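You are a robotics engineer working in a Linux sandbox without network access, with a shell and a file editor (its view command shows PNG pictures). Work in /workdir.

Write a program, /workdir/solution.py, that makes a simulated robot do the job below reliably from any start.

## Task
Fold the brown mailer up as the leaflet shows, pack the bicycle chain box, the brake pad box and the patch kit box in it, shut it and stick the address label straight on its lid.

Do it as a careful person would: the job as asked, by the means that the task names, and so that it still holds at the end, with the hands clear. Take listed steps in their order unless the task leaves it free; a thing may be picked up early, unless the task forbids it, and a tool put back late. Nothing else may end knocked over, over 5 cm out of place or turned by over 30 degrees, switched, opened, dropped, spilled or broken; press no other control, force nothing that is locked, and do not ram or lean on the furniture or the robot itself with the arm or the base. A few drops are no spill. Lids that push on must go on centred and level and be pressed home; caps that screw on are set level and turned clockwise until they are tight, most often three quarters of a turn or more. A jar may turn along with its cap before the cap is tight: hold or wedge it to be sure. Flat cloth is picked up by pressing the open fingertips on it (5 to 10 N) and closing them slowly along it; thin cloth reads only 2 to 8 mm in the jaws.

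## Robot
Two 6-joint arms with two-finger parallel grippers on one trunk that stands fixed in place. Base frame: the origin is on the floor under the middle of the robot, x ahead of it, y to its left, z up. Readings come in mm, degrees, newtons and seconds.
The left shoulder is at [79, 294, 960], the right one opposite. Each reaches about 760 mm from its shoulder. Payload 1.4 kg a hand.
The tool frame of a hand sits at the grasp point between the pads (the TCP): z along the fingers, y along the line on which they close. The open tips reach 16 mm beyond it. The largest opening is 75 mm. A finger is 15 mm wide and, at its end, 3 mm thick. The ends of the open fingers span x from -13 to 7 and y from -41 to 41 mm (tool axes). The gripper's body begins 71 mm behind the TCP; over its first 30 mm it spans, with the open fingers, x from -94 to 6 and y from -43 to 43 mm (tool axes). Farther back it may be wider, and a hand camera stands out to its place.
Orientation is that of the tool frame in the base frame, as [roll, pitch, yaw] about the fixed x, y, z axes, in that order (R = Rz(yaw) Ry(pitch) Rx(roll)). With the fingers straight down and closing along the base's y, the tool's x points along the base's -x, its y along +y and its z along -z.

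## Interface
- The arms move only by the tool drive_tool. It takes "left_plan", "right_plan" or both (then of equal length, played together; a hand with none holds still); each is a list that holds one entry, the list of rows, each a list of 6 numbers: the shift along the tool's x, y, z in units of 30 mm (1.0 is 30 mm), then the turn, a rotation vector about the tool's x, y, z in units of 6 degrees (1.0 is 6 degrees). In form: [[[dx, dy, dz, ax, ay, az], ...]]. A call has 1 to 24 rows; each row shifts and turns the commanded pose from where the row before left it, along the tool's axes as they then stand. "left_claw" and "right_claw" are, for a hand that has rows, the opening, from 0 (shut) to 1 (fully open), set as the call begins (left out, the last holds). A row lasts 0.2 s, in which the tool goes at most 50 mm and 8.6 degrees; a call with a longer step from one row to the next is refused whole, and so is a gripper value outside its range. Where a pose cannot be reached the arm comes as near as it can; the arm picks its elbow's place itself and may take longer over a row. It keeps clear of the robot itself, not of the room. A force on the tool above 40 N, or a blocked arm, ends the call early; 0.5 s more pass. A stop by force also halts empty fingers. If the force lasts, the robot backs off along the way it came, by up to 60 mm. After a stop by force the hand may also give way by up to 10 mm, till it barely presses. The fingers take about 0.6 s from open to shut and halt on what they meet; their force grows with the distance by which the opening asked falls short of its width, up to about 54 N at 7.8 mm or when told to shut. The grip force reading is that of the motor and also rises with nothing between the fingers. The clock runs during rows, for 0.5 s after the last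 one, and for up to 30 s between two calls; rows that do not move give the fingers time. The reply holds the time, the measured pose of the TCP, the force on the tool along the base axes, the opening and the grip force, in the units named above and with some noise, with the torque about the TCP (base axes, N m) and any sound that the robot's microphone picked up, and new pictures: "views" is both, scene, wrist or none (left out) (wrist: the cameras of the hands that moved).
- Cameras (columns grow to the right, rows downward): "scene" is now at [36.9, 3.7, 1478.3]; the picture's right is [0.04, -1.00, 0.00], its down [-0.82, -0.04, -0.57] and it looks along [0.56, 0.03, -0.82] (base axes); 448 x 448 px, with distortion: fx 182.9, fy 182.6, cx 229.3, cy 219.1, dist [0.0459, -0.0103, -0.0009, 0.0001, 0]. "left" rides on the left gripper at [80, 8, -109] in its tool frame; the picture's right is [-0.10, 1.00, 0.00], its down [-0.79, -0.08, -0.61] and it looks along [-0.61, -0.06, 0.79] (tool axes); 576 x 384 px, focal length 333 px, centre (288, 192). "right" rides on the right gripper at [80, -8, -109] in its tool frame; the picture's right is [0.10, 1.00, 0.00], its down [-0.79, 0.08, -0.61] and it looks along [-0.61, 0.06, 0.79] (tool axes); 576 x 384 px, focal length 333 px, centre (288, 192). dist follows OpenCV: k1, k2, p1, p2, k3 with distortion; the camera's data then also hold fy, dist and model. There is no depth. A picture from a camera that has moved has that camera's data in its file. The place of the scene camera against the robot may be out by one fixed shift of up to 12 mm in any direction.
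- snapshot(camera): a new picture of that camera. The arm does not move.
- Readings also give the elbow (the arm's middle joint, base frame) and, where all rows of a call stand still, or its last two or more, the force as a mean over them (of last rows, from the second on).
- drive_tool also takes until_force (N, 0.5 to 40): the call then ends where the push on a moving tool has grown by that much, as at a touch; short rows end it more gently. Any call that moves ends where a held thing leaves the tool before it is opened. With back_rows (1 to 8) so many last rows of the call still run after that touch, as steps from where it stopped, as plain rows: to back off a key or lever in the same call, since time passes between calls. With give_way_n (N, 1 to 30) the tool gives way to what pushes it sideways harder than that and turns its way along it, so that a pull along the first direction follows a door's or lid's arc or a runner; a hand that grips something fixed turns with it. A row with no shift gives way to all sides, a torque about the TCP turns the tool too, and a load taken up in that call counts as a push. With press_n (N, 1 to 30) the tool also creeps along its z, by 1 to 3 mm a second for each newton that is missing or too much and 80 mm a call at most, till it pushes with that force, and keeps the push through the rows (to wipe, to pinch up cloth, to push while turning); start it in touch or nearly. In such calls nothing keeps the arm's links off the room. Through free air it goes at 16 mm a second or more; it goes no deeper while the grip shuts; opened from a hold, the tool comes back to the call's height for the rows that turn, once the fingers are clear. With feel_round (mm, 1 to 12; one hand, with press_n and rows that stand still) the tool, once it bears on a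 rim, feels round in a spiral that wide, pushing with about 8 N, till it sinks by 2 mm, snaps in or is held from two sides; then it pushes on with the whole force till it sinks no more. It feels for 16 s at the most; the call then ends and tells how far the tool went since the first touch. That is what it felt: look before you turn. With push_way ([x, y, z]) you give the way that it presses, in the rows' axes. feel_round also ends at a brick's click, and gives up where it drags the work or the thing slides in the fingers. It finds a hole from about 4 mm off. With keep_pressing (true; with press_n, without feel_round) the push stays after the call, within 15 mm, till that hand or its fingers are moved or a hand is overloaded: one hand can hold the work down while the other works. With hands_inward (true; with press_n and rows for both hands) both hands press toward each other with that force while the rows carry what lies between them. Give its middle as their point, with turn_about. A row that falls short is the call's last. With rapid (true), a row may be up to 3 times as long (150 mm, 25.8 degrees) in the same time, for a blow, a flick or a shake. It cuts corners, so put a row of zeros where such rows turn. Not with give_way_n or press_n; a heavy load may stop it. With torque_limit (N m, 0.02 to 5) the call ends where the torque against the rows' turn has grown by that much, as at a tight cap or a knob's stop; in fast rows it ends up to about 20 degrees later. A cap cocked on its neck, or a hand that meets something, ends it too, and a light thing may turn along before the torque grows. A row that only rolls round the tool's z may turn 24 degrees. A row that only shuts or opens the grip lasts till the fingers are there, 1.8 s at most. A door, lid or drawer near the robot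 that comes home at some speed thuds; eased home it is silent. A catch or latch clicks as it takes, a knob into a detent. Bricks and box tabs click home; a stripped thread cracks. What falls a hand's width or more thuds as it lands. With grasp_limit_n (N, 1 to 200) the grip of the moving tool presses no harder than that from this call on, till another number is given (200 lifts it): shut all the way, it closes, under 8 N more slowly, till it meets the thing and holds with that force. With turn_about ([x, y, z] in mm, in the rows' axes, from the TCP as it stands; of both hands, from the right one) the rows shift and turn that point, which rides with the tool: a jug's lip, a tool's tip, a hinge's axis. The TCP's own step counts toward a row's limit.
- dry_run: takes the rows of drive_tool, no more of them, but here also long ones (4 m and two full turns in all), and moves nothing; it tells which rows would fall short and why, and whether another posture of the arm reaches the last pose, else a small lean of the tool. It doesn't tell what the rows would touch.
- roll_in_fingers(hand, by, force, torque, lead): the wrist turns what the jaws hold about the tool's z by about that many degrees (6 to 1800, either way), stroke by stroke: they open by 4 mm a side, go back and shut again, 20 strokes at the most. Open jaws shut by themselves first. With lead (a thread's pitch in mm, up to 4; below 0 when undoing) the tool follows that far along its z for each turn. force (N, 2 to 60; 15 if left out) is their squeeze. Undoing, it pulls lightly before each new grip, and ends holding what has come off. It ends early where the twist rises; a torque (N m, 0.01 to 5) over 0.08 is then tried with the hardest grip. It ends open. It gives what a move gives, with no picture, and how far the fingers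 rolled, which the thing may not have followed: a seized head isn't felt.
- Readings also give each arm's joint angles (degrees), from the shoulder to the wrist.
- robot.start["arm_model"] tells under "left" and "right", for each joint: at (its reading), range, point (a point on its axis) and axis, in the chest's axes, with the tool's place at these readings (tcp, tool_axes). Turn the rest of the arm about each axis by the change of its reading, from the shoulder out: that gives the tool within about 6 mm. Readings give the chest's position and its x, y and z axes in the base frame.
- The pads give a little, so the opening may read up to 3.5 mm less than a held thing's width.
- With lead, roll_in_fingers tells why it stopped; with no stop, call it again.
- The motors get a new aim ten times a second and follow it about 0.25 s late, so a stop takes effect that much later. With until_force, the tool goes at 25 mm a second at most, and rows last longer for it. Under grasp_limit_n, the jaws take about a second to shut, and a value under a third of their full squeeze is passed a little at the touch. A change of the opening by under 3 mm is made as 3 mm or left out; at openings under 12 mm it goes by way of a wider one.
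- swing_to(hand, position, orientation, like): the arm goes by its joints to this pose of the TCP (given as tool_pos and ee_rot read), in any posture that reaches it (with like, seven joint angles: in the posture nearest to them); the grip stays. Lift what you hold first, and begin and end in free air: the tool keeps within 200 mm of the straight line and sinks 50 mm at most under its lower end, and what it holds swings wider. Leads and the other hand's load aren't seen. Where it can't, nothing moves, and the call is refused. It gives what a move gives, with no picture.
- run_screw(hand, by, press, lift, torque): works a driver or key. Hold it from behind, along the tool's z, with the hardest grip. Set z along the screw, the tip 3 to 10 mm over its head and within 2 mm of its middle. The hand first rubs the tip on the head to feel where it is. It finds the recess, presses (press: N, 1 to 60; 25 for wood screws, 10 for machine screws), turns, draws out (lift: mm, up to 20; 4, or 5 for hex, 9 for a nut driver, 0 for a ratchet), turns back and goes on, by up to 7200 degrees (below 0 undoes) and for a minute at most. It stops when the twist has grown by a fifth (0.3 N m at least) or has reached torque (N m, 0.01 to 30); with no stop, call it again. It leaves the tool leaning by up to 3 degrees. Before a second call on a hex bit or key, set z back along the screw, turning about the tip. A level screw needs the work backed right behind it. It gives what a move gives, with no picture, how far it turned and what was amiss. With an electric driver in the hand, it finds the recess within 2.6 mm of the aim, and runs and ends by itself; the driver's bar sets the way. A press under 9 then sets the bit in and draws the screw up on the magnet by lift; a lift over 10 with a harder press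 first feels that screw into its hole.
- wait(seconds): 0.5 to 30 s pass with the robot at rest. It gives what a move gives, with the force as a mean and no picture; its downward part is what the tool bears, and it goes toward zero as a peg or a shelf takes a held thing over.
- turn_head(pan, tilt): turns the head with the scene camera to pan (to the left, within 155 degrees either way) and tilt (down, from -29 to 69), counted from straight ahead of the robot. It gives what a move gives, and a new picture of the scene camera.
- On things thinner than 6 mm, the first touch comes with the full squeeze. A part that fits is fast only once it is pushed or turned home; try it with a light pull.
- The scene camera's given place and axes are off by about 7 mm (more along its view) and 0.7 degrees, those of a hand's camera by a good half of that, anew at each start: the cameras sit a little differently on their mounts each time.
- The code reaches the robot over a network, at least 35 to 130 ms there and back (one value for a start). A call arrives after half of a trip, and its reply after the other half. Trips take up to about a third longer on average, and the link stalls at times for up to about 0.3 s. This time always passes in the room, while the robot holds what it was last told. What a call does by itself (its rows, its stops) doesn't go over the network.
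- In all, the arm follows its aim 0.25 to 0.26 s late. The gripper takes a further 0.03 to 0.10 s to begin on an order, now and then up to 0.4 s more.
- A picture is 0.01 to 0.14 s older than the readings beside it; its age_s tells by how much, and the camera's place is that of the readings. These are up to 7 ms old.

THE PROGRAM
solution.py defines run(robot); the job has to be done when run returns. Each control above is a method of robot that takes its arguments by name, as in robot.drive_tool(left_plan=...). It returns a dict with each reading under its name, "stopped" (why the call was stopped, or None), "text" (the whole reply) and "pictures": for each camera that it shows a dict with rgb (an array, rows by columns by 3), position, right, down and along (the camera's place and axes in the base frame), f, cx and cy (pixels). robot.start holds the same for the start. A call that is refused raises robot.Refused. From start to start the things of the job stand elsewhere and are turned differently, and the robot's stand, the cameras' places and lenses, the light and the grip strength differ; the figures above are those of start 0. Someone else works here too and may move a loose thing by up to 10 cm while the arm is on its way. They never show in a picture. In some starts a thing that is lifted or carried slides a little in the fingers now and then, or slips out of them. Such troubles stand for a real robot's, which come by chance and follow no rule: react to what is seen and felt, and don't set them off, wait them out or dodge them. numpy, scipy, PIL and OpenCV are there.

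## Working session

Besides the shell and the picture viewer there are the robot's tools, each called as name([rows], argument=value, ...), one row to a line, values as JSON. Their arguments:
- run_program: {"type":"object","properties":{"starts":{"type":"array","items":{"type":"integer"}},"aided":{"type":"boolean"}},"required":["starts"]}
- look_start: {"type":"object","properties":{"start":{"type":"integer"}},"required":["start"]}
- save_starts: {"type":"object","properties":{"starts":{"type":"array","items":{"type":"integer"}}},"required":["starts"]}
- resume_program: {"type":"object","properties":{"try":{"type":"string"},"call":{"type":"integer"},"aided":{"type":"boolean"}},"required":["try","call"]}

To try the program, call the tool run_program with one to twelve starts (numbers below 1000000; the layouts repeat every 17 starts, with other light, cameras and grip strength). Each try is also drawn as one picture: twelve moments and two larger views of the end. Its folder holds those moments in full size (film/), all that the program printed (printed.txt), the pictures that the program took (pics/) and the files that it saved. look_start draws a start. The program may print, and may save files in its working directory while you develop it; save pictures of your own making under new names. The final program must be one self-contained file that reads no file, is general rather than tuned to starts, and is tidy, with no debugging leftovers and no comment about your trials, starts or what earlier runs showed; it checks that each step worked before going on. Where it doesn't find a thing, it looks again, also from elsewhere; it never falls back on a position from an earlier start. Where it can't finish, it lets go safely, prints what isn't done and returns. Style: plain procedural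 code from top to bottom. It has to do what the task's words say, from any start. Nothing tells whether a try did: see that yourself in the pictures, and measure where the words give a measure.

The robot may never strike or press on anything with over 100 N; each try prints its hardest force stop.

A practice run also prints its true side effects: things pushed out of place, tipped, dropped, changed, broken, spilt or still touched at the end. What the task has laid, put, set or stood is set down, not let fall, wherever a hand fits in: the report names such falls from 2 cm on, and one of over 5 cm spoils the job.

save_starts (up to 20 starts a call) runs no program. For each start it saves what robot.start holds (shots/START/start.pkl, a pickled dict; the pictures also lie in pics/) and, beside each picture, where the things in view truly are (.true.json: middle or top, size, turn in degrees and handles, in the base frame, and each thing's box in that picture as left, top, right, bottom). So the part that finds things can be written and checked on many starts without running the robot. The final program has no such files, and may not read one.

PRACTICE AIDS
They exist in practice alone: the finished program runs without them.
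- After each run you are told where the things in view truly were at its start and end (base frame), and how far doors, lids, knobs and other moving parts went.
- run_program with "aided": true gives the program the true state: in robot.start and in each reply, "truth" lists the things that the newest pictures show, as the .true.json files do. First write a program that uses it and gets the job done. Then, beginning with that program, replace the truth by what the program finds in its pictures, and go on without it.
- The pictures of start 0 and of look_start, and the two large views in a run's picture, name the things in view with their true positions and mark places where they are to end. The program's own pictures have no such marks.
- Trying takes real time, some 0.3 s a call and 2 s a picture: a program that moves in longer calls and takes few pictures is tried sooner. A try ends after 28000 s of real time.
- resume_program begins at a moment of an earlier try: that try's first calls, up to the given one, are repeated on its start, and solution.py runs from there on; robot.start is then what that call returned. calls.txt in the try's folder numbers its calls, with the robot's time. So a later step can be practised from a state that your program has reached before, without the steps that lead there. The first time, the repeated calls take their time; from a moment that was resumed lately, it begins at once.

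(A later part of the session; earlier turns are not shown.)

```bash
cd /workdir; cat final/f_*; cat final/h_*
```

```text
#: The side walls: outer wall, top strip and inner wall, whose tab locks in a slot of the floor
ROLL = ((89, 78, 36), (89, 95, 35), (89, 112, 35), (89, 126, 36), (89, 138, 39), (89, 149, 42), (90, 158, 42))
LEVERING = ((6, 3, 0), (11, 4, .1), (13.5, 6, .3), (16, 8, .55), (18, 10, .8), (20, 11, 1), (22, 12, 1.2))
def side_angles(hand): return [S['angles'][hand+' '+part] for part in ('outer', 'top', 'inner')]
def expect_side(hand, *angles): expect(dict(zip([hand+' '+part for part in ('outer', 'top', 'inner')], angles)))
def creased(hand): return sum(side_angles(hand)[1:]) > 38
def looks_shut(hand):
    outer, top, inner = side_angles(hand)
    return outer > 82 and top+inner > 155
def lock_in(hand):
    S['locked'].add(hand); expect_side(hand, 90, 88, 92); expect({hand+' front ear': 90, hand+' back ear': 90})
def catch_side(hand, force=6.):
    """Lifts the flat flap's edge by friction, so that it stays far enough off the table for a fingertip."""
    R = side_hand(hand, 6.5, 32); tip = finger(hand, R, 50, X)+5*X; pivot = np.array([147, -18, 0.])
    def ray(a): return rising('side', a)
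    def arc(a, r): return put(hand, pivot+r*ray(a), R, tip)
    def push(a, r, load): return pushing(hand, arc(a, r), way(hand, load), tip)
    def polar():
        x, _, z = got(hand, tip)-pivot
        return atan(z, x), math.hypot(x, z)
    travel(hand, moved(arc(0, 67), 40*Z), 50); sight(hand)
    go(hand, moved(arc(0, 67), 6*Z), push(0, 67, -2*Z), step=8, rest=1)
    go(hand, push(0, 59, -X-2*Z), push(0, 59, -.6*force*X-2*Z), step=6, rest=1)
    go(hand, push(0, polar()[1], -force*X-2*Z), step=6, rest=1)
    for nudge in range(12):
        a, r = polar(); LOG('@@catch', hand, tip, a, r); harder = 1+.08*max(0, nudge-4)
        if a > 40: break
        go(hand, push(max(a, 0)+(9 if a < 5 else 13 if a < 20 else 10), r, harder*(-force*ray(a+3)+min(2.4, .7+a/22)*ray(a+90))), step=5)
    LOG('@caught', hand, tip); pause(1.5)
    go(hand, push(a-10, r, -.7*force*ray(a-10)), push(a-20, r, -.4*force*ray(a-20)), arc(a-27, r), arc(a-32, r+20), put(hand, (235, -18, 60), R, tip), step=7)
    expect_side(hand, 0, 6, 6)
def edge_of(hand):
    """Where the side flap's free edge is."""
    outer, top, inner = side_angles(hand)
    return CREASES['side']+55.2*rising('side', outer)+6.7*rising('side', outer+top)+53.5*rising('side', outer+top+inner)
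def forking(hand, x, z, out, width, down=0.):
    """The outer fingertip of the parted jaws at this place by the side flap, bearing down with this force."""
    R = side_hand(hand, out); tip = finger(hand, R, width, X)
    return pushing(hand, put(hand, (x, 6, z), R, tip), way(hand, (-.3*down, 0, -down)), tip)
def crease_side(hand):
    """Takes the flap between the parted fingers and turns them upright. One fingertip holds the outer wall down, so the top crease bends."""
    x, _, z = edge_of(hand); width = float(np.clip(.74*z-.67*(x-144)+22, 40, 75)); inside = forking(hand, 146, 6, 48, width)
    travel(hand, forking(hand, 215, 45, 40, width), width); sight(hand); go(hand, forking(hand, 215, 14, 46, width), step=12); settle(hand, forking(hand, 214, 9, 46, width)); offset = sag(hand)*[1, 1, .6]
    go(hand, *[moved(forking(hand, x, 5, 47, width), offset) for x in (211, 190)], step=6, rest=1); LOG('@under', hand, finger(hand, aim_of(hand)[1], width, X))
    track(hand, forking(hand, 168, 6, 48, width), inside, step=7, limit=7); arrive(hand, inside, 2, 2, limit=7); LOG('@in', hand, finger(hand, aim_of(hand)[1], width, X))
    for width in np.arange(18, width-5, 11)[::-1]: track(hand, forking(hand, 146, 6, 48, width), claw=width, limit=7)
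    go(hand, *[forking(hand, 146, 5, out, 18, down) for out, down in ((36, 3), (22, 5), (8, 7), (-8, 7))], step=6, twist=4, rest=2); LOG('@creased', hand, finger(hand, aim_of(hand)[1], width, X)); pause(2)
    go(hand, *[forking(hand, 147, 5, out, 18, down) for out, down in ((6, 5), (22, 3), (36, 0))], step=8, twist=5); grip(hand, 45, 2); withdraw(hand, 80)
    look({hand+' outer': 0, hand+' top': 54, hand+' inner': 6}, (hand,))
def raise_side(hand):
    """Lifts the outer wall with one finger of the open hand, the flap swinging past the other."""
    def under(r, a, width=75):
        R = side_hand(hand, np.interp(a, [14, 72], [50, 58])-(75-width)/3)
        return put(hand, CREASES['side']+r*rising('side', a), R, finger(hand, R, width, X))
    first = max(3, side_angles(hand)[0]-22); start = under(72 if first < 10 else 50, first)
    travel(hand, backed(start, 75), 75); sight(hand); go(hand, start, step=12, rest=1)
    if first < 10: track(hand, under(60, 3), under(51, 5), limit=8); arrive(hand, under(51, 5), 2, 2, limit=8)
    track(hand, *[under(r, a) for r, a in ((48.5, 14), (47.5, 26), (46, 42), (43.5, 58)) if a > first], step=7, limit=10)
    track(hand, under(41, 72), under(41, 83), limit=8); arrive(hand, under(41, 83), 2, 2, limit=8)
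    track(hand, under(40, 84, 62), claw=62, rest=1, limit=8); LOG('@up', hand)
def rolling(hand, outer, fold, depth):
    """The pose and opening with one fingertip on the outer wall and one on the inner, depth mm past the top."""
    outside = CREASES['side']+38*rising('side', outer)+3.2*rising('side', outer-90)
    inside = CREASES['side']+55.2*rising('side', outer)+6.7*rising('side', outer+fold/2)+depth*rising('side', outer+fold)+3.2*rising('side', outer+fold-90)
    outside[2] = min(outside[2], inside[2]); span = inside-outside; width = norm(span)-3.4; R = side_hand(hand, atan(span[2], -span[0]), 40)
    return put(hand, outside+3*Y, R, finger(hand, R, width, X)), width
def roll_side(hand, stages):
    for stage in stages:
        pose, width = rolling(hand, *stage); track(hand, pose, claw=width, rest=1, limit=9)
    LOG('@rolled', hand); require(tip_of(hand)[2] < (pose[0]+pose[1]@TIP)[2]+12, 'the fingers are caught on top of the side wall')
def ear_top(hand, wall):
    """The middle of a folded ear's upper edge."""
    upright = np.clip(S['angles'][wall], 55, 90); fold = S['angles'][hand+' '+wall+' ear']
    return CREASES[wall]+86.5*X+48.7*rising(wall, upright)+25*(cos(fold)*X+sin(fold)*rising(wall, upright+90))
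def draw_walls(hand):
    """Presses on both ears of this side and closes the jaws a little, which draws the front and back walls upright."""
    R = leaning(hand, 90, 15, 1); front, back = ear_top(hand, 'front'), ear_top(hand, 'back'); x, y, _ = (front+back)/2; first = float(np.clip(back[1]-front[1], 62, 75))
    def on_ears(inward, y, z, force=0): return pushing(hand, put(hand, (x-inward, y, z), R), way(hand, -force*(Z+.07*X)))
    relax(OTHER[hand]); release(hand, 65)
    for aside in (0, 5, -5):
        go(hand, on_ears(-8, y, 85), claw=first, rest=1); sight(hand, 3); go(hand, on_ears(aside, y, 70), rest=1); settle(hand, on_ears(aside, y, 66)); offset = sag(hand)*[1, 1, 0]
        go(hand, moved(on_ears(aside, y, 55), offset), moved(on_ears(aside+2, y, 54, 18), offset), step=7, rest=1); LOG('@@ears', hand, y, first)
        if got(hand)[2] > 42: break
        relax(hand); go(hand, moved(aim_of(hand), (80-got(hand)[2])*Z), step=12)
    require(got(hand)[2] > 42, 'the fingers missed the ears')
    for share in (.4, .75, 1): go(hand, moved(on_ears(aside+2+8*share, y*(1-share), 54-4*share, 18), offset), claw=first+(46-first)*share, rest=1)
    S['held'][hand] = pose_of(hand); LOG('@drawn', hand)
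def levering(hand, lean, force, torque):
    """The parted jaws over a double wall, leaning inward, bearing down and twisting further."""
    R = side_hand(hand, -lean, 40); tip = finger(hand, R, 16, -X)
    return pushing(hand, put(hand, (min(79, 72.5+lean/2), 5, 27), R, tip), -force*Z, tip, torque*cross(Z, way(hand, -X)))
def lock_side(hand):
    """Leans the jaws inward over the double wall. One fingertip then presses the inner wall out and rolls it down until its tab clicks in."""
    holder = OTHER[hand]; clicks = S['clicks']
    go(hand, levering(hand, 0, 0, 0), claw=16, step=4, rest=3); LOG('@closed', hand)
    relax(holder); S['held'].pop(holder); withdraw(holder, 80); park(holder)
    for _ in range(3):
        for stage in LEVERING:
            go(hand, levering(hand, *stage), step=4, twist=2, rest=2); LOG('@@lever', hand, stage[0], S['read'][hand+'_gripper_force'])
            if S['clicks'] > clicks: return lock_in(hand)
            if S['read'][hand+'_gripper_force'] > 44: break
        go(hand, levering(hand, 12, 4, 0), levering(hand, 2, 1, 0), step=5, twist=3, rest=1); LOG('@unlevered', hand)
def leave_side(hand):
    """Takes the fingers off a side wall. One that is not locked springs open between them."""
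    relax(hand); grip(hand, 32 if hand in S['locked'] else 75, 4); LOG('@leaving', hand); withdraw(hand, 65)
    if hand not in S['locked']: expect_side(hand, 65, 65, 70)
def straddle(hand):
    """Lowers the parted fingers over a double wall that stands shut but is not locked."""
    pose = rolling(hand, 90, 178, 41)[0]
    travel(hand, backed(pose, 85), 34); sight(hand); go(hand, backed(pose, 66)); settle(hand, backed(pose, 66)); go(hand, pose, step=10, rest=1)
def crease_top(hand):
    for _ in range(3):
        if creased(hand): return
        if edge_of(hand)[2] < 24: catch_side(hand)
        crease_side(hand)
    require(creased(hand), 'the top of the side wall did not bend')
def roll_in(hand, standing):
    """Brings a side wall up and over its ears, unless it stands so already, and locks it."""
    holder = OTHER[hand]
    if standing: straddle(hand)
    else: raise_side(hand); roll_side(hand, ROLL[:3]); expect_side(hand, 90, 74, 34)
    if holder in S['locked']: go(holder, pushing(holder, S['held'][holder], -11*Z), step=10)
    else: draw_walls(holder)
    if not standing: roll_side(hand, ROLL[3:])
    expect_side(hand, 90, 75, 100); lock_side(hand)
def fold_side(hand):
    """A side wall counts as locked when its tab has clicked, or when it stands shut after being locked twice."""
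    holder = OTHER[hand]; bring_to(S['stages']['work'], 25, 7); standing = looks_shut(hand); hold_floor(holder); crease_top(hand)
    try: roll_in(hand, standing)
    finally: leave_side(hand)
    park(hand); look()
    if standing and looks_shut(hand): lock_in(hand)
    if hand in S['locked']: seat_side(hand)
def seat_side(hand):
    """Presses on a double wall's top so that its tab goes fully home."""
    def above(z, force=0): return pushing(hand, put(hand, (83.5, 0, z), side_hand(hand, 10, 40)), -force*Z)
    travel(hand, above(80), 0); sight(hand); go(hand, above(68), rest=1); settle(hand, above(66))
    go(hand, above(60), above(58, 8), above(58, 15), step=6, rest=3); LOG('@seated', hand); go(hand, above(60), above(100), step=10); park(hand)
#: The lid: its wings, its tuck flap, and shutting it. Leans are counted from upright toward the front
WING_LEANS = [(0, 0, 55, 9), (60, 0, 55, 7), (100, -20, 52, 15), (135, -32, 45, 32), (165, -40, 32, 48)]
SHUTTING = ((38, 64, 9, 38), (43, 80, 13, 37), (48, 95, 18, 36), (53, 107, 24, 34), (57, 114, 28, 33), (62, 113, 30, 31), (67, 108, 30, 27))
def leant(a): return np.array([0, -sin(a), cos(a)])
def lid_lean(): return S['angles']['back']+S['angles']['lid']-90
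def lid_crease(): return CREASES['back']+54.8*rising('back', S['angles']['back'])
def fold_wing(hand):
    def behind(a):
        lean = lid_lean(); inward = leant(lean+90); outside = sin(a)*X-cos(a)*inward; R = lean_from(WING_LEANS, hand, a)
        return put(hand, lid_crease()+77*X+43.7*leant(lean)+36*(cos(a)*X+sin(a)*inward)+(4*cos(a)-.8)*inward+1.5*outside, R, nose(hand, R, -outside))
    bring_to(S['stages']['work'], 25, 7); hold_wall(OTHER[hand]); first = min(S['angles'][hand+' wing']-30, 30)
    travel(hand, backed(behind(first), 50), 0); sight(hand); go(hand, behind(first), step=12); settle(hand, behind(first))
    for a in np.arange(160, first+20, -15)[::-1]:
        track(hand, behind(a), step=6, limit=10); arrive(hand, behind(a), 4, 2, limit=10)
    arrive(hand, behind(160), 2); LOG('@wing', hand); pause(2)
    ease(hand, *[behind(a) for a in (135, 110, 85)], step=10); go(hand, behind(65), backed(behind(65), 55))
    expect({hand+' wing': 92}); park(hand); leave_wall(OTHER[hand]); look()
def bend_tuck():
    """Pinches the tuck flap near its crease and bends it forward."""
    hand = 'right'; most = 86; rest = S['angles']['tuck']
    def pinching(a):
        along = leant(lid_lean()+a)
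        return put(hand, lid_crease()+28*X+95*leant(lid_lean())+9*along, facing(hand, -along-X, X))
    bring_to(S['stages']['work'], 14, 5); hold_wall('left'); travel(hand, backed(pinching(rest), 70), 50); sight(hand); settle(hand, backed(pinching(rest), 70))
    go(hand, pinching(rest), step=12); settle(hand, pinching(rest)); grip(hand, 0, 5, grasp_limit_n=25)
    track(hand, *[pinching(a) for a in np.linspace(rest, most, 8)[1:]], twist=6, limit=6); arrive(hand, pinching(most), 2, 2, limit=6); LOG('@tuck', hand); pause(2)
    ease(hand, pinching(most-15), pinching(.56*most), twist=6, rest=1); relax(hand); grip(hand, 30, 3); withdraw(hand, 65)
    expect({'tuck': 48}); park(hand); leave_wall('left'); look()
def hold_top(hand):
    """Presses on the top of a side wall, clear of the closing lid."""
    R = side_hand(hand, 24, 20); tip = finger(hand, R, 2.6, X)+6*X
    def above(z): return put(hand, (85, -8, z), R, tip)
    travel(hand, above(80), 0); sight(hand); go(hand, above(64), rest=1); settle(hand, above(63))
    go(hand, pushing(hand, moved(above(58), sag(hand)*[1, 1, 0]), -3*Z, tip), step=3, rest=2)
    go(hand, pushing(hand, pose_of(hand), -18*Z, tip), step=6, rest=2); S['held'][hand] = moved(above(60), way(hand, 2*X)); LOG('@on top', hand, tip)
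def behind_lid(hand, lean, below, slant, width):
    """The rear fingertip on the lid, this far below the tuck's crease. Returns the pose and the opening."""
    R = facing(hand, -cos(38)*leant(slant)-sin(38)*X, X); point = lid_crease()+12*X+(95-below)*leant(lean)+3.2*leant(lean-90)
    return put(hand, point, R, finger(hand, R, width, leant(slant-90))+5*X), width
def astride(hand, lean, tuck, below, along):
    """The same with the front fingertip on the tuck flap, which it bends to the angle tuck."""
    span = along*leant(lean+tuck)+3.2*leant(lean+tuck-90)+below*leant(lean)-3.2*leant(lean-90)
    return behind_lid(hand, lean, below, atan(-span[2], -span[1]), norm(span)-3.4)
def shut_lid():
    """Lowers the lid with one finger while the other steers the tuck flap in behind the front wall."""
    bring_to(S['stages']['work'], 25, 7); hand = 'right'; first = lid_lean()-8; hold_top('left'); pose, width = behind_lid(hand, first, 12, -10, 75)
    travel(hand, moved(pose, way(hand, (35, 0, 42))), 75); sight(hand); pose, width = behind_lid(hand, first, 12, -10, 75); go(hand, pose, step=12); settle(hand, pose)
    stages = [behind_lid(hand, lean, 11-lean/10, -12-lean/5, 75) for lean in (2, 12, 22, 32) if lean > first]+[behind_lid(hand, 34, 8, -18, 46)]
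    stages += [astride(hand, *stage) for stage in SHUTTING]+[behind_lid(hand, lean, below, 16, 71) for lean, below in ((72, 28), (80, 24), (88, 22))]
    for goal, opening in stages:
        count = int(abs(opening-width)/9)+1
        for share in np.arange(1, count+1)/count: track(hand, between(pose, goal, share), claw=width+(opening-width)*share, step=7, limit=9)
        arrive(hand, goal, 2.5, 2, limit=9); pose, width = goal, opening; LOG('@shut', hand)
    go(hand, pushing(hand, behind_lid(hand, 90, 22, 16, 71)[0], -7*Z), step=5, rest=4); go(hand, pose, moved(pose, 10*Z), step=4, rest=2); go(hand, moved(pose, 70*Z), step=8)
    expect({'lid': 90, 'tuck': 90}); park(hand); release('left'); park('left'); look()
```

```bash
cd /workdir; cat final/g_*; cat final/i_*; cat final/j_*
```

```text
#: The three boxes. Each has a place in the mailer, the hand's lean there, and the leans along the box with which it may be taken for that
STOWAGE = {'bicycle chain box': ((0, 12, 18), (90, 12, 15), (12, 6, 18)), 'brake pad box': ((-27, 4, 32), (0, 0, 40), (40, 44)), 'patch kit box': ((27, 4, 32), (0, 0, 40), (40, 44))}
ANY_LEAN = (0, 10, 20, 30, 40)
def footprint(name, place): return block(place, BOXES[name][1])[1]+rectangle(BOXES[name][1], 5)[0]@rot_z(place[2]).T
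def grasp_for(hand, name, place, leans, blocks):
    """The roomiest pose with the jaws across a box, and its lean; None if there is none."""
    width = BOXES[name][1][1]+24; best = (3, None)
    for lean in leans:
        for yaw in (place[2], place[2]+180):
            pose = with_tip(np.array([place[0], place[1], TABLE+9]), rot_z(yaw)@rot_y(-lean)@DOWN); room = min(reach(hand, pose), reach(hand, moved(pose, 50*Z)), 10)
            if room > best[0]: room = min(room, distance_to(blocks, *beads(hand, moved(pose, 6*Z), width))-3)-lean/100
            if room > best[0]: best = (room, (pose, lean))
    return best[1]
def holds(hand, name): return abs(width_of(hand)-BOXES[name][1][1]+1.5) < 4
def pick(hand, name, pose):
    length, width, height = BOXES[name][1]
    travel(hand, moved(pose, 45*Z), width+24); view = view_of(shoot(hand)); seen, share = fit_block(view, S['things'][name], BOXES[name][1], TABLE, box_contrast(view, BOXES[name][0]), True); LOG('look at', name, seen, share)
    require(share > .62, 'the '+name+' is not where it was seen')
    pose = moved(pose, (seen-S['things'][name])*[1, 1, 0]); keep_thing(name, seen); go(hand, moved(pose, 25*Z)); settle(hand, moved(pose, 25*Z))
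    go(hand, moved(pose, sag(hand)), step=10, rest=1); grip(hand, 0, 6, grasp_limit_n=14); LOG('picked', name, width_of(hand), pose_of(hand)[0]-pose[0])
    require(holds(hand, name), 'the '+name+' is not between the fingers')
    outline = footprint(name, S['things'].pop(name)); S['load'][hand] = (np.vstack([outline-Z*height/2, outline+Z*height/2])-pose[0])@pose[1]; S['carried'][hand] = name
    go(hand, moved(pose, 35*Z), step=12)
def open_hand(hand, claw):
    relax(hand); grip(hand, claw, 3); S['load'][hand] = np.zeros((0, 3)); S['carried'].pop(hand, None)
def set_down(hand, name, place, pose):
    travel(hand, moved(pose, 35*Z)); require(holds(hand, name), 'the '+name+' slipped out')
    go(hand, moved(pose, 18*Z)); settle(hand, moved(pose, 18*Z)); go(hand, moved(pose, sag(hand)*[1, 1, .5]-2*Z), step=8, rest=1)
    open_hand(hand, BOXES[name][1][1]+24); keep_thing(name, place); go(hand, moved(pose, 50*Z))
def put_away(hand):
    """Sets the box in the hand down on a free part of the table."""
    name = S['carried'][hand]; lean = math.degrees(math.acos(-pose_of(hand)[1][2, 2])); S['things'][name] = np.array([420, 300*SIDE[hand], 0.])
    goal = free_place(hand, name, lean, [spot(hand, 0*Z)]); S['things'].pop(name)
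    if goal: set_down(hand, name, *goal)
def pull(hand, name):
    """Draws a box that is too far to grasp toward the shoulder with a fingertip on its top."""
    place = S['things'][name]; toward = unit([80-place[0], 300*SIDE[hand]-place[1], 0]); top = np.array([*place[:2], TABLE+BOXES[name][1][2]])
    options = [with_tip(top, rot_z(atan(-toward[1], -toward[0]))@rot_y(-lean)@DOWN, TIP_EDGE) for lean in (28, 36, 44, 52)]; pose = max(options, key=lambda pose: min(6, reach(hand, moved(pose, 30*Z))))
    room = dispenser_blocks()+box_blocks(name)+mailer_blocks(); ways = [length*rot_z(aside)@toward for length in (90, 60, 35) for aside in (0, 25, -25, 50, -50)]
    shift = max(ways, key=lambda shift: min(12, distance_to(room, footprint(name, place+shift)-Z*8))); end = moved(pose, shift)
    travel(hand, moved(pose, 30*Z), 0); go(hand, moved(pose, 12*Z)); settle(hand, moved(pose, 12*Z))
    go(hand, pose, pushing(hand, pose, -6*Z), *[pushing(hand, moved(pose, shift*share), 3.5*unit(shift)-6*Z) for share in (.1, 1)], pushing(hand, end, -6*Z), end, moved(end, 50*Z), step=8)
    keep_thing(name, place+shift)
def free_place(hand, name, lean, keep_out):
    """A free place to set a box down with this lean: if possible one from which it can be taken for packing."""
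    front, right, left = S['table']; blocks = surroundings(name); now = S['things'][name]
    places = [np.array([x, y*SIDE[hand], yaw]) for x in np.arange(front+50, 680, 20) for y in np.arange(100, 520, 20) for yaw in (0, 30, -30, 60, -60, 90) if right+55 < y*SIDE[hand] < left-55]
    places.sort(key=lambda place: norm((place-now)[:2])+.5*abs(place[2]))
    def free(place):
        outline = footprint(name, place)
        return outline[:, 0].min() > front+8 and distance_to([block(place, BOXES[name][1])], keep_out) > 20 and distance_to(blocks[1:], outline-8*Z) > 22
    for leans in (STOWAGE[name][2], (lean,)):
        for place in filter(free, places):
            grasp = grasp_for(hand, name, place, (lean,), blocks)
            if grasp and grasp_for(hand, name, place, leans, fixed_blocks()+box_blocks(name)+S['open mailer']): return place, grasp[0]
    return None
def shift_box(hand, name, keep_out):
    """Moves a box to a better place, or at least nearer."""
    for leans in (ANY_LEAN[:2], ANY_LEAN[2:3], ANY_LEAN[3:]):
        grasp = grasp_for(hand, name, S['things'][name], leans, surroundings(name)); goal = grasp and free_place(hand, name, grasp[1], keep_out)
        if goal:
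            LOG('shift', name, S['things'][name], grasp[1], goal[0]); pick(hand, name, grasp[0]); set_down(hand, name, *goal)
            return
    LOG('pull', name, S['things'][name]); pull(hand, name)
def work_area():
    """Points on the parts of the table that the mailer and the fingertips pass over from now on."""
    stages = S['stages']; flat = blank(); lying = EDGE_POINT[abs(EDGE_POINT[:, 1]) < 110]
    places = [S['place'], stages['flat'], stages['stood'], stages['over'], stages['work']] if flat else [S['place'], stages['work']]
    fingers = grid(np.arange(-300, 301, 20.), np.arange(-90, 51, 20.), 0).reshape(-1, 3); patches = [(stages['work'], fingers)]+[(stages['flat'], grid([-210, -185, -160, -140], [85, 110, 130], 0).reshape(-1, 3))]*flat
    for a, b in zip(places, places[1:]):
        change = np.array([*(b-a)[:2], wrap(b[2]-a[2])])
        patches += [(a+change*share, (EDGE_POINT if b is stages['flat'] else lying)[::3]) for share in np.linspace(0, 1, 2+int(abs(change[2])/10+norm(change[:2])/40))]
    return np.vstack([[*place[:2], TABLE+9]+points@rot_z(place[2]).T for place, points in patches])
def in_the_way(): return [name for name in BOXES if name in S['things'] and distance_to([block(S['things'][name], BOXES[name][1])], work_area()) < 2]
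def clear_away(name):
    hand = nearer_hand(S['things'][name]); look_at(hand, name)
    if name in in_the_way(): shift_box(hand, name, work_area())
    park(hand)
def overhang(hand, name):
    """Looks into the mailer. Returns how far a box juts over its walls, as a shift in the room; None if it is not there."""
    channel, size = BOXES[name]; top = CARD+size[2]+20*(STOWAGE[name][0][2] > 25); points = grid(np.arange(-130, 131, 2.), np.arange(-90, 91, 2.), top)
    travel(hand, viewpoint(hand, spot('right', STOWAGE[name][0]), 10, 0, 0, 300), 0); view = view_of(shoot(hand))
    coloured = sample(tint(view, channel)*view['open'], project(view, spot('right', 0*Z)+points@axes_for('right').T)) > .6
    points = points[cv2.erode(coloured.astype(np.uint8), np.ones((2, 2))) > 0]
    if (abs(points[:, :2]) < [80, 48]).all(1).sum() < 40: return None
    low, high = np.percentile(points, (1, 99), axis=0); LOG('extent', name, len(points), low[:2], high[:2]); inside = np.array([82, 51, 99])
    return way('right', (high-inside).clip(0)+(low+inside).clip(None, 0))
def stow(hand, name):
    """Lowers a box into the mailer. Where it comes to lean on a wall, it is taken again and moved off that wall."""
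    point, lean, _ = STOWAGE[name]; R = leaning(hand, *lean); back = 10 if point[2] < 25 else 6; width = BOXES[name][1][1]
    def above(forward, z): return put(hand, (-SIDE[hand]*point[0], point[1]+forward, z), R)
    def leave(): LOG('@down', hand); open_hand(hand, width+7); go(hand, backed(aim_of(hand), 25), above(-back-10, 100), step=12)
    travel(hand, above(-45, 105)); go(hand, above(-back, 82)); settle(hand, above(-back, 82)); offset = sag(hand)
    require(holds(hand, name), 'the '+name+' slipped out'); sight(hand)
    go(hand, moved(above(-back/2, (point[2]+82)/2), offset*[1, 1, .5]), moved(above(0, point[2]), offset*[1, 1, .3]), step=8, rest=1); leave()
    for _ in range(3):
        jut = overhang(hand, name)
        if jut is None or norm(jut) < 1: return jut is not None
        travel(hand, above(-back-10, 100), width+12); go(hand, above(-back, 82)); settle(hand, above(-back, 82)); pose = above(0, point[2]+9)
        go(hand, pose, step=8, rest=1); grip(hand, 0, 6, grasp_limit_n=10); go(hand, moved(pose, -jut-9*unit(jut)), step=5, rest=2); leave()
    return True
def pack(name):
    bring_to(S['stages']['work'], 25, 7)
    if name not in S['things']:
        if overhang('left', name) is not None: return S['packed'].append(name)
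        find_things([name])
    hand = nearer_hand(S['things'][name]); place = look_at(hand, name); grasp = grasp_for(hand, name, place, STOWAGE[name][2], surroundings(name))
    if grasp is None:
        shift_box(hand, name, [spot(hand, 0*Z)]); park(hand)
        return
    pick(hand, name, grasp[0])
    if stow(hand, name): S['packed'].append(name)
    park(hand); look()
#: The label. Its near edge lies between the jaws, and it may hang down from them
LID_TOP = 55.5
ROCKING = ((10, 3), (14, 3), (18, 3), (21, 3.5), (24, 4), (26, 4.5), (26, 5))
def at_label(place, height, pitch, ahead=0.):
    """The jaws above and below the near edge of a label that lies at this place, the fingers pitched down."""
    flat = rot_z(place[2]); fingers = flat@[0, cos(pitch), -sin(pitch)]; R = np.array([flat[:, 0], cross(fingers, flat[:, 0]), fingers]).T
    return with_tip(np.array([place[0], place[1], height])+(ahead-17)*flat[:, 1], R)
def label_goal(): return np.array([*spot('right', (20, 1.5, 0))[:2], S['place'][2]])
def rock_loose(hand):
    """Rocks the pinched label from side to side under a light upward pull. Returns whether the hand has risen with it."""
    tip = tip_of(hand); R = pose_of(hand)[1]; axis = unit(cross(Z, R[:, 0]))
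    for a, pull in ROCKING:
        for rolled in (turn(axis*a)@R, turn(-axis*a)@R):
            aim = pushing(hand, with_tip(tip, rolled), pull*Z); go(hand, aim, step=5, twist=4, rest=2, claw=0, grasp_limit_n=200)
            risen = tip_of(hand)[2]-tip[2]; asked = (aim[0]+aim[1]@TIP-tip)[2]; LOG('@@rock', hand, a, risen, asked)
            if risen > max(13, asked-14): return True
    go(hand, with_tip(tip, R), step=5, twist=4, rest=2)
    return False
def take_label():
    """Pinches the label where it juts from its dispenser and takes it off. Returns the fingers' pitch."""
    hand = 'right'; place = look_at(hand, 'label'); blocks = room_blocks()+mailer_blocks()
    def room(pitch): return min(min(reach(hand, pose), distance_to(blocks, *beads(hand, pose, 34))/2) for pose in (at_label(place, LABEL_HEIGHT, pitch, ahead) for ahead in (0, -35)))
    pitch = max((28, 34, 40, 46, 52), key=lambda pitch: min(room(pitch), 6)); ready = at_label(place, LABEL_HEIGHT, pitch, -35); pose = at_label(place, LABEL_HEIGHT, pitch); LOG('pitch', pitch, room(pitch))
    travel(hand, moved(ready, 25*Z), 36); go(hand, ready); settle(hand, ready); LOG('@ready', hand); go(hand, moved(pose, sag(hand)), step=10, rest=1); settle(hand, pose)
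    grip(hand, 0, 6, grasp_limit_n=20); LOG('@pinched', hand)
    require(rock_loose(hand), 'the label did not come off its dispenser')
    go(hand, moved(pose, 40*Z), moved(pose, 60*Z), step=10); LOG('@taken', hand)
    return pitch
def see_label(pivot, hangs):
    """Measures the label over the lid with the left camera, trying these angles by which it may hang down from the pivot.

    Returns the share of its outline found, the place that it would have if it were level, and the angle."""
    sight('left'); view = view_of(shoot('left')); fits = []
    def contrast(inner, outer): return ((sample(view['shade'], inner)-sample(view['shade'], outer))/.5+(sample(view['brown'], outer)-sample(view['brown'], inner))/.2).clip(-1, 1)
    for hang in hangs:
        T = turn(way('right', X)*hang); level = dict(view, R=T@view['R'], eye=pivot+T@(view['eye']-pivot))
        place, share = fit_block(level, label_goal(), LABEL_SIZE, pivot[2], contrast); place[2] = S['place'][2]+wrap(place[2]-S['place'][2], 180); fits.append((share, *place, hang))
    fits = np.array(fits); weights = np.exp((fits[:, 0]-fits[:, 0].max())/.02); mean = weights@fits/weights.sum(); LOG('label', fits[:, 0].max(), mean[1:4]-label_goal(), mean[4])
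    return fits[:, 0].max(), mean[1:4], mean[4]
def square_label(pitch):
    """Holds the label over its place on the lid and turns it until it is straight. Returns the angle by which it hangs."""
    hand = 'right'; pose = at_label(label_goal(), TABLE+LID_TOP+38, pitch); travel(hand, moved(pose, 20*Z))
    for _ in range(4):
        go(hand, moved(pose, sag(hand)), step=10, rest=1); settle(hand, pose); share, seen, hang = see_label(tip_of(hand), np.arange(-20, 46, 5)); goal = label_goal()
        require(share > .52, 'the label is not between the fingers')
        if abs(goal[2]-seen[2]) < 1 and norm((goal-seen)[:2]) < 3: break
        p, R = pose_of(hand); T = rot_z(goal[2]-seen[2]); pose = (goal*[1, 1, 0]+T@(p-seen*[1, 1, 0]), T@R)
    return hang
def lay_label(hang):
    """Lowers the label, far edge first. The left hand presses it on while the right one slips out from under it."""
    hand = 'right'; aim = aim_of(hand); onward = way(hand, Y); floor = TABLE+LID_TOP-tip_of(hand)[2]-.4*sag(hand)[2]
    go(hand, *[moved(aim, 47*(1-cos(a))*onward+(floor+47*sin(a))*Z) for a in np.linspace(max(hang, 7), 7, 4)], step=4, rest=1); LOG('@laid', hand)
    press('left', np.array([-12, 15, LID_TOP]), leaning('left', 60, 35, 0), 12); relax(hand); grip(hand, 8, 3); pose = moved(pose_of(hand), 2*Z)
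    track(hand, *[moved(pose, -back*onward) for back in (8, 16, 24, 30)], step=4, rest=1, limit=6); LOG('@slipped', hand)
    go(hand, moved(aim_of(hand), 50*Z)); park(hand); release('left', 30)
def smooth_label(place):
    """Strokes the label down from its middle outward while the left hand holds the lid."""
    hand = 'right'; R = leaning(hand, 0, 30, 0); middle = np.array([place[0], place[1], TABLE+LID_TOP])
    def on_label(x, y, z=0.): return with_tip(middle+rot_z(place[2])@[x+3, y, z], R)
    press('left', np.array([55, 0, LID_TOP]), leaning('left', 0, 35, 0), 14); travel(hand, on_label(0, 0, 30), 0); go(hand, on_label(0, 0, 12)); settle(hand, on_label(0, 0, 12))
    for lines in ((0, -12, -24), (12, 24)):
        corners = [np.array([0, lines[0], 0])]+[np.array([x*(-1)**i, y, 0]) for i, y in enumerate(lines) for x in (-39, 39)]; path = [on_label(*corners[0]), pushing(hand, on_label(*corners[0]), -5*Z)]
        for a, b in zip(corners, corners[1:]): path += [pushing(hand, on_label(*point), rot_z(place[2])@(2*unit(b-a))-5*Z) for point in (a, b)]
        go(hand, *path, path[-1], on_label(*corners[-1]), on_label(*corners[-1]+14*Z), step=7); LOG('@smoothed', hand); go(hand, on_label(0, 12, 14))
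    park(hand); release('left', 30)
def watch_lid(): travel('left', viewpoint('left', spot('right', (20, 0, 80)), 75, 15, 0, 260), 0)
def label_on_lid():
    """The place of the label on the lid, or None."""
    watch_lid(); share, place, _ = see_label(spot('right', LID_TOP*Z), [0])
    return place if share > .6 else None
def stick_label():
    place = label_on_lid()
    if place is None:
        park('left'); pitch = take_label(); park('right'); watch_lid(); lay_label(square_label(min(pitch, 36))); place = label_on_lid()
    require(place is not None, 'the label is not on the lid')
    smooth_label(place); place = label_on_lid(); park('left')
    require(place is not None, 'the label did not stay on the lid')
    S['labelled'] = True; S['askew'] = abs(place[2]-S['place'][2])
#: The job
def choose_stages():
    """Chooses the places at which the mailer is worked on, within both arms' reach and clear of what stands round it."""
    blocks = fixed_blocks()[1:]; place = S['place']
    def lying(place): return min(18, distance_to(blocks, [*place[:2], TABLE]+EDGE_POINT@rot_z(place[2]).T))
    def working(place):
        S['place'] = place; poses = [(hand, pose) for hand in HANDS for pose in (forking(hand, 215, 14, 47, 40), behind_ear(hand, 'back', 80, -24, 55), behind_ear(hand, 'back', 80, 60, 36))]
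        return min(16, *[distance_to(blocks, *beads(hand, pose, 40)) for hand, pose in poses])
    flat = max(np.array([(372, y, -90.) for y in (42, 50, 58)]), key=lying); work = max(np.array([(410, y, -91.) for y in (76, 86, 66, 96, 56, 46, 36)]), key=working)
    S['stages'] = {'flat': flat, 'stood': np.array([385, 50, -67.]), 'over': np.array([412, 70, -68.]), 'work': work}; S['place'] = place; LOG('stages', flat, work)
    S['open mailer'] = [block(work, (186, 108, 58)), block(work, (250, 10, 200), offset=52)]
def next_step():
    """The first thing that is still to do, as its description, a function and its arguments; None when all is done."""
    angles = S['angles']; unlocked = [hand for hand in HANDS[::-1] if hand not in S['locked']]
    for name in in_the_way() if unlocked else []: return 'moving the '+name+' aside', clear_away, name
    if blank(): return 'raising the front and back walls', raise_walls
    if len(unlocked) == 2 and all(len(open_ears(hand)) == 2 for hand in HANDS):
        if angles['back'] < 68: return 'folding the back wall', fold_back
        if angles['front'] < 70: return 'folding the front wall', fold_front
    for hand in unlocked:
        if open_ears(hand): return 'folding the '+hand+' ears', fold_ears, hand
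    for hand in unlocked: return 'folding the '+hand+' side wall', fold_side, hand
    for name in BOXES:
        if name not in S['packed']: return 'packing the '+name, pack, name
    if angles['lid'] < 80:
        for hand in HANDS[::-1]:
            if angles[hand+' wing'] < 80: return 'folding the '+hand+' wing', fold_wing, hand
        if angles['tuck'] < 35: return 'bending the tuck flap', bend_tuck
        return 'shutting the lid', shut_lid
    if not S['labelled']: return 'sticking the label on', stick_label
def let_go():
    """Frees both hands from whatever they touch, the one that holds the mailer down last, and moves them out of the way."""
    for hand in sorted(HANDS, key=lambda hand: hand in S['held']):
        if norm(pose_of(hand)[0]-PARK[hand][0]) > 30 and tip_of(hand)[2] < TABLE+200:
            if hand in S['carried'] and holds(hand, S['carried'][hand]): put_away(hand)
            open_hand(hand, min(75, width_of(hand)+14*(width_of(hand) > 1))); away = backed(aim_of(hand), 50)
            if reach(hand, away) > 0: go(hand, away, step=12)
        S['load'][hand] = np.zeros((0, 3)); S['carried'].pop(hand, None)
    S['held'].clear(); park(*HANDS)
def recover():
    """Lets go and measures the mailer anew."""
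    for attempts_left in (2, 1, 0):
        try:
            let_go(); look()
            return
        except Exception as trouble:
            LOG('TROUBLE', 'recovering', trouble); require(attempts_left, str(trouble))
def prepare():
    park(*HANDS); S['read'] = S['robot'].turn_head(pan=0, tilt=58)
    find_mailer(); calibrate(); find_things([*BOXES, 'label']); look_at('right', 'label'); park('right'); choose_stages()
def work(last=None):
    tries = {}
    while step := next_step():
        what, action, *arguments = step; tries[what] = tries.get(what, 0)+1; LOG('STEP', what)
        if last and what.startswith(last): return
        require(tries[what] <= D.get('tries', 6)+3*what.startswith(('moving', 'packing')), what+' did not succeed')
        try: action(*arguments)
        except Exception as trouble:
            print('Trouble while '+what+':', trouble); LOG('TROUBLE', trouble); recover()
def unfinished():
    left = ['the mailer is not folded up']*(len(S['locked']) < 2)+['the '+name+' is not packed' for name in BOXES if name not in S['packed']]
    return left+['the lid is not shut']*int(S['angles']['lid'] < 80)+['the label is not on the lid']*(not S['labelled'])+['the label is not straight']*int(S['askew'] > 5)
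def run(robot):
    begin(robot)
    try:
        prepare(); work()
    except Exception as trouble:
        print('Stopping:', trouble); LOG('GAVE UP', trouble)
    try: let_go()
    except Exception as trouble:
        print('The hands could not be moved clear:', trouble)
    print('Not done: '+'; '.join(unfinished()) if unfinished() else 'The mailer is packed, shut and labelled.')
```

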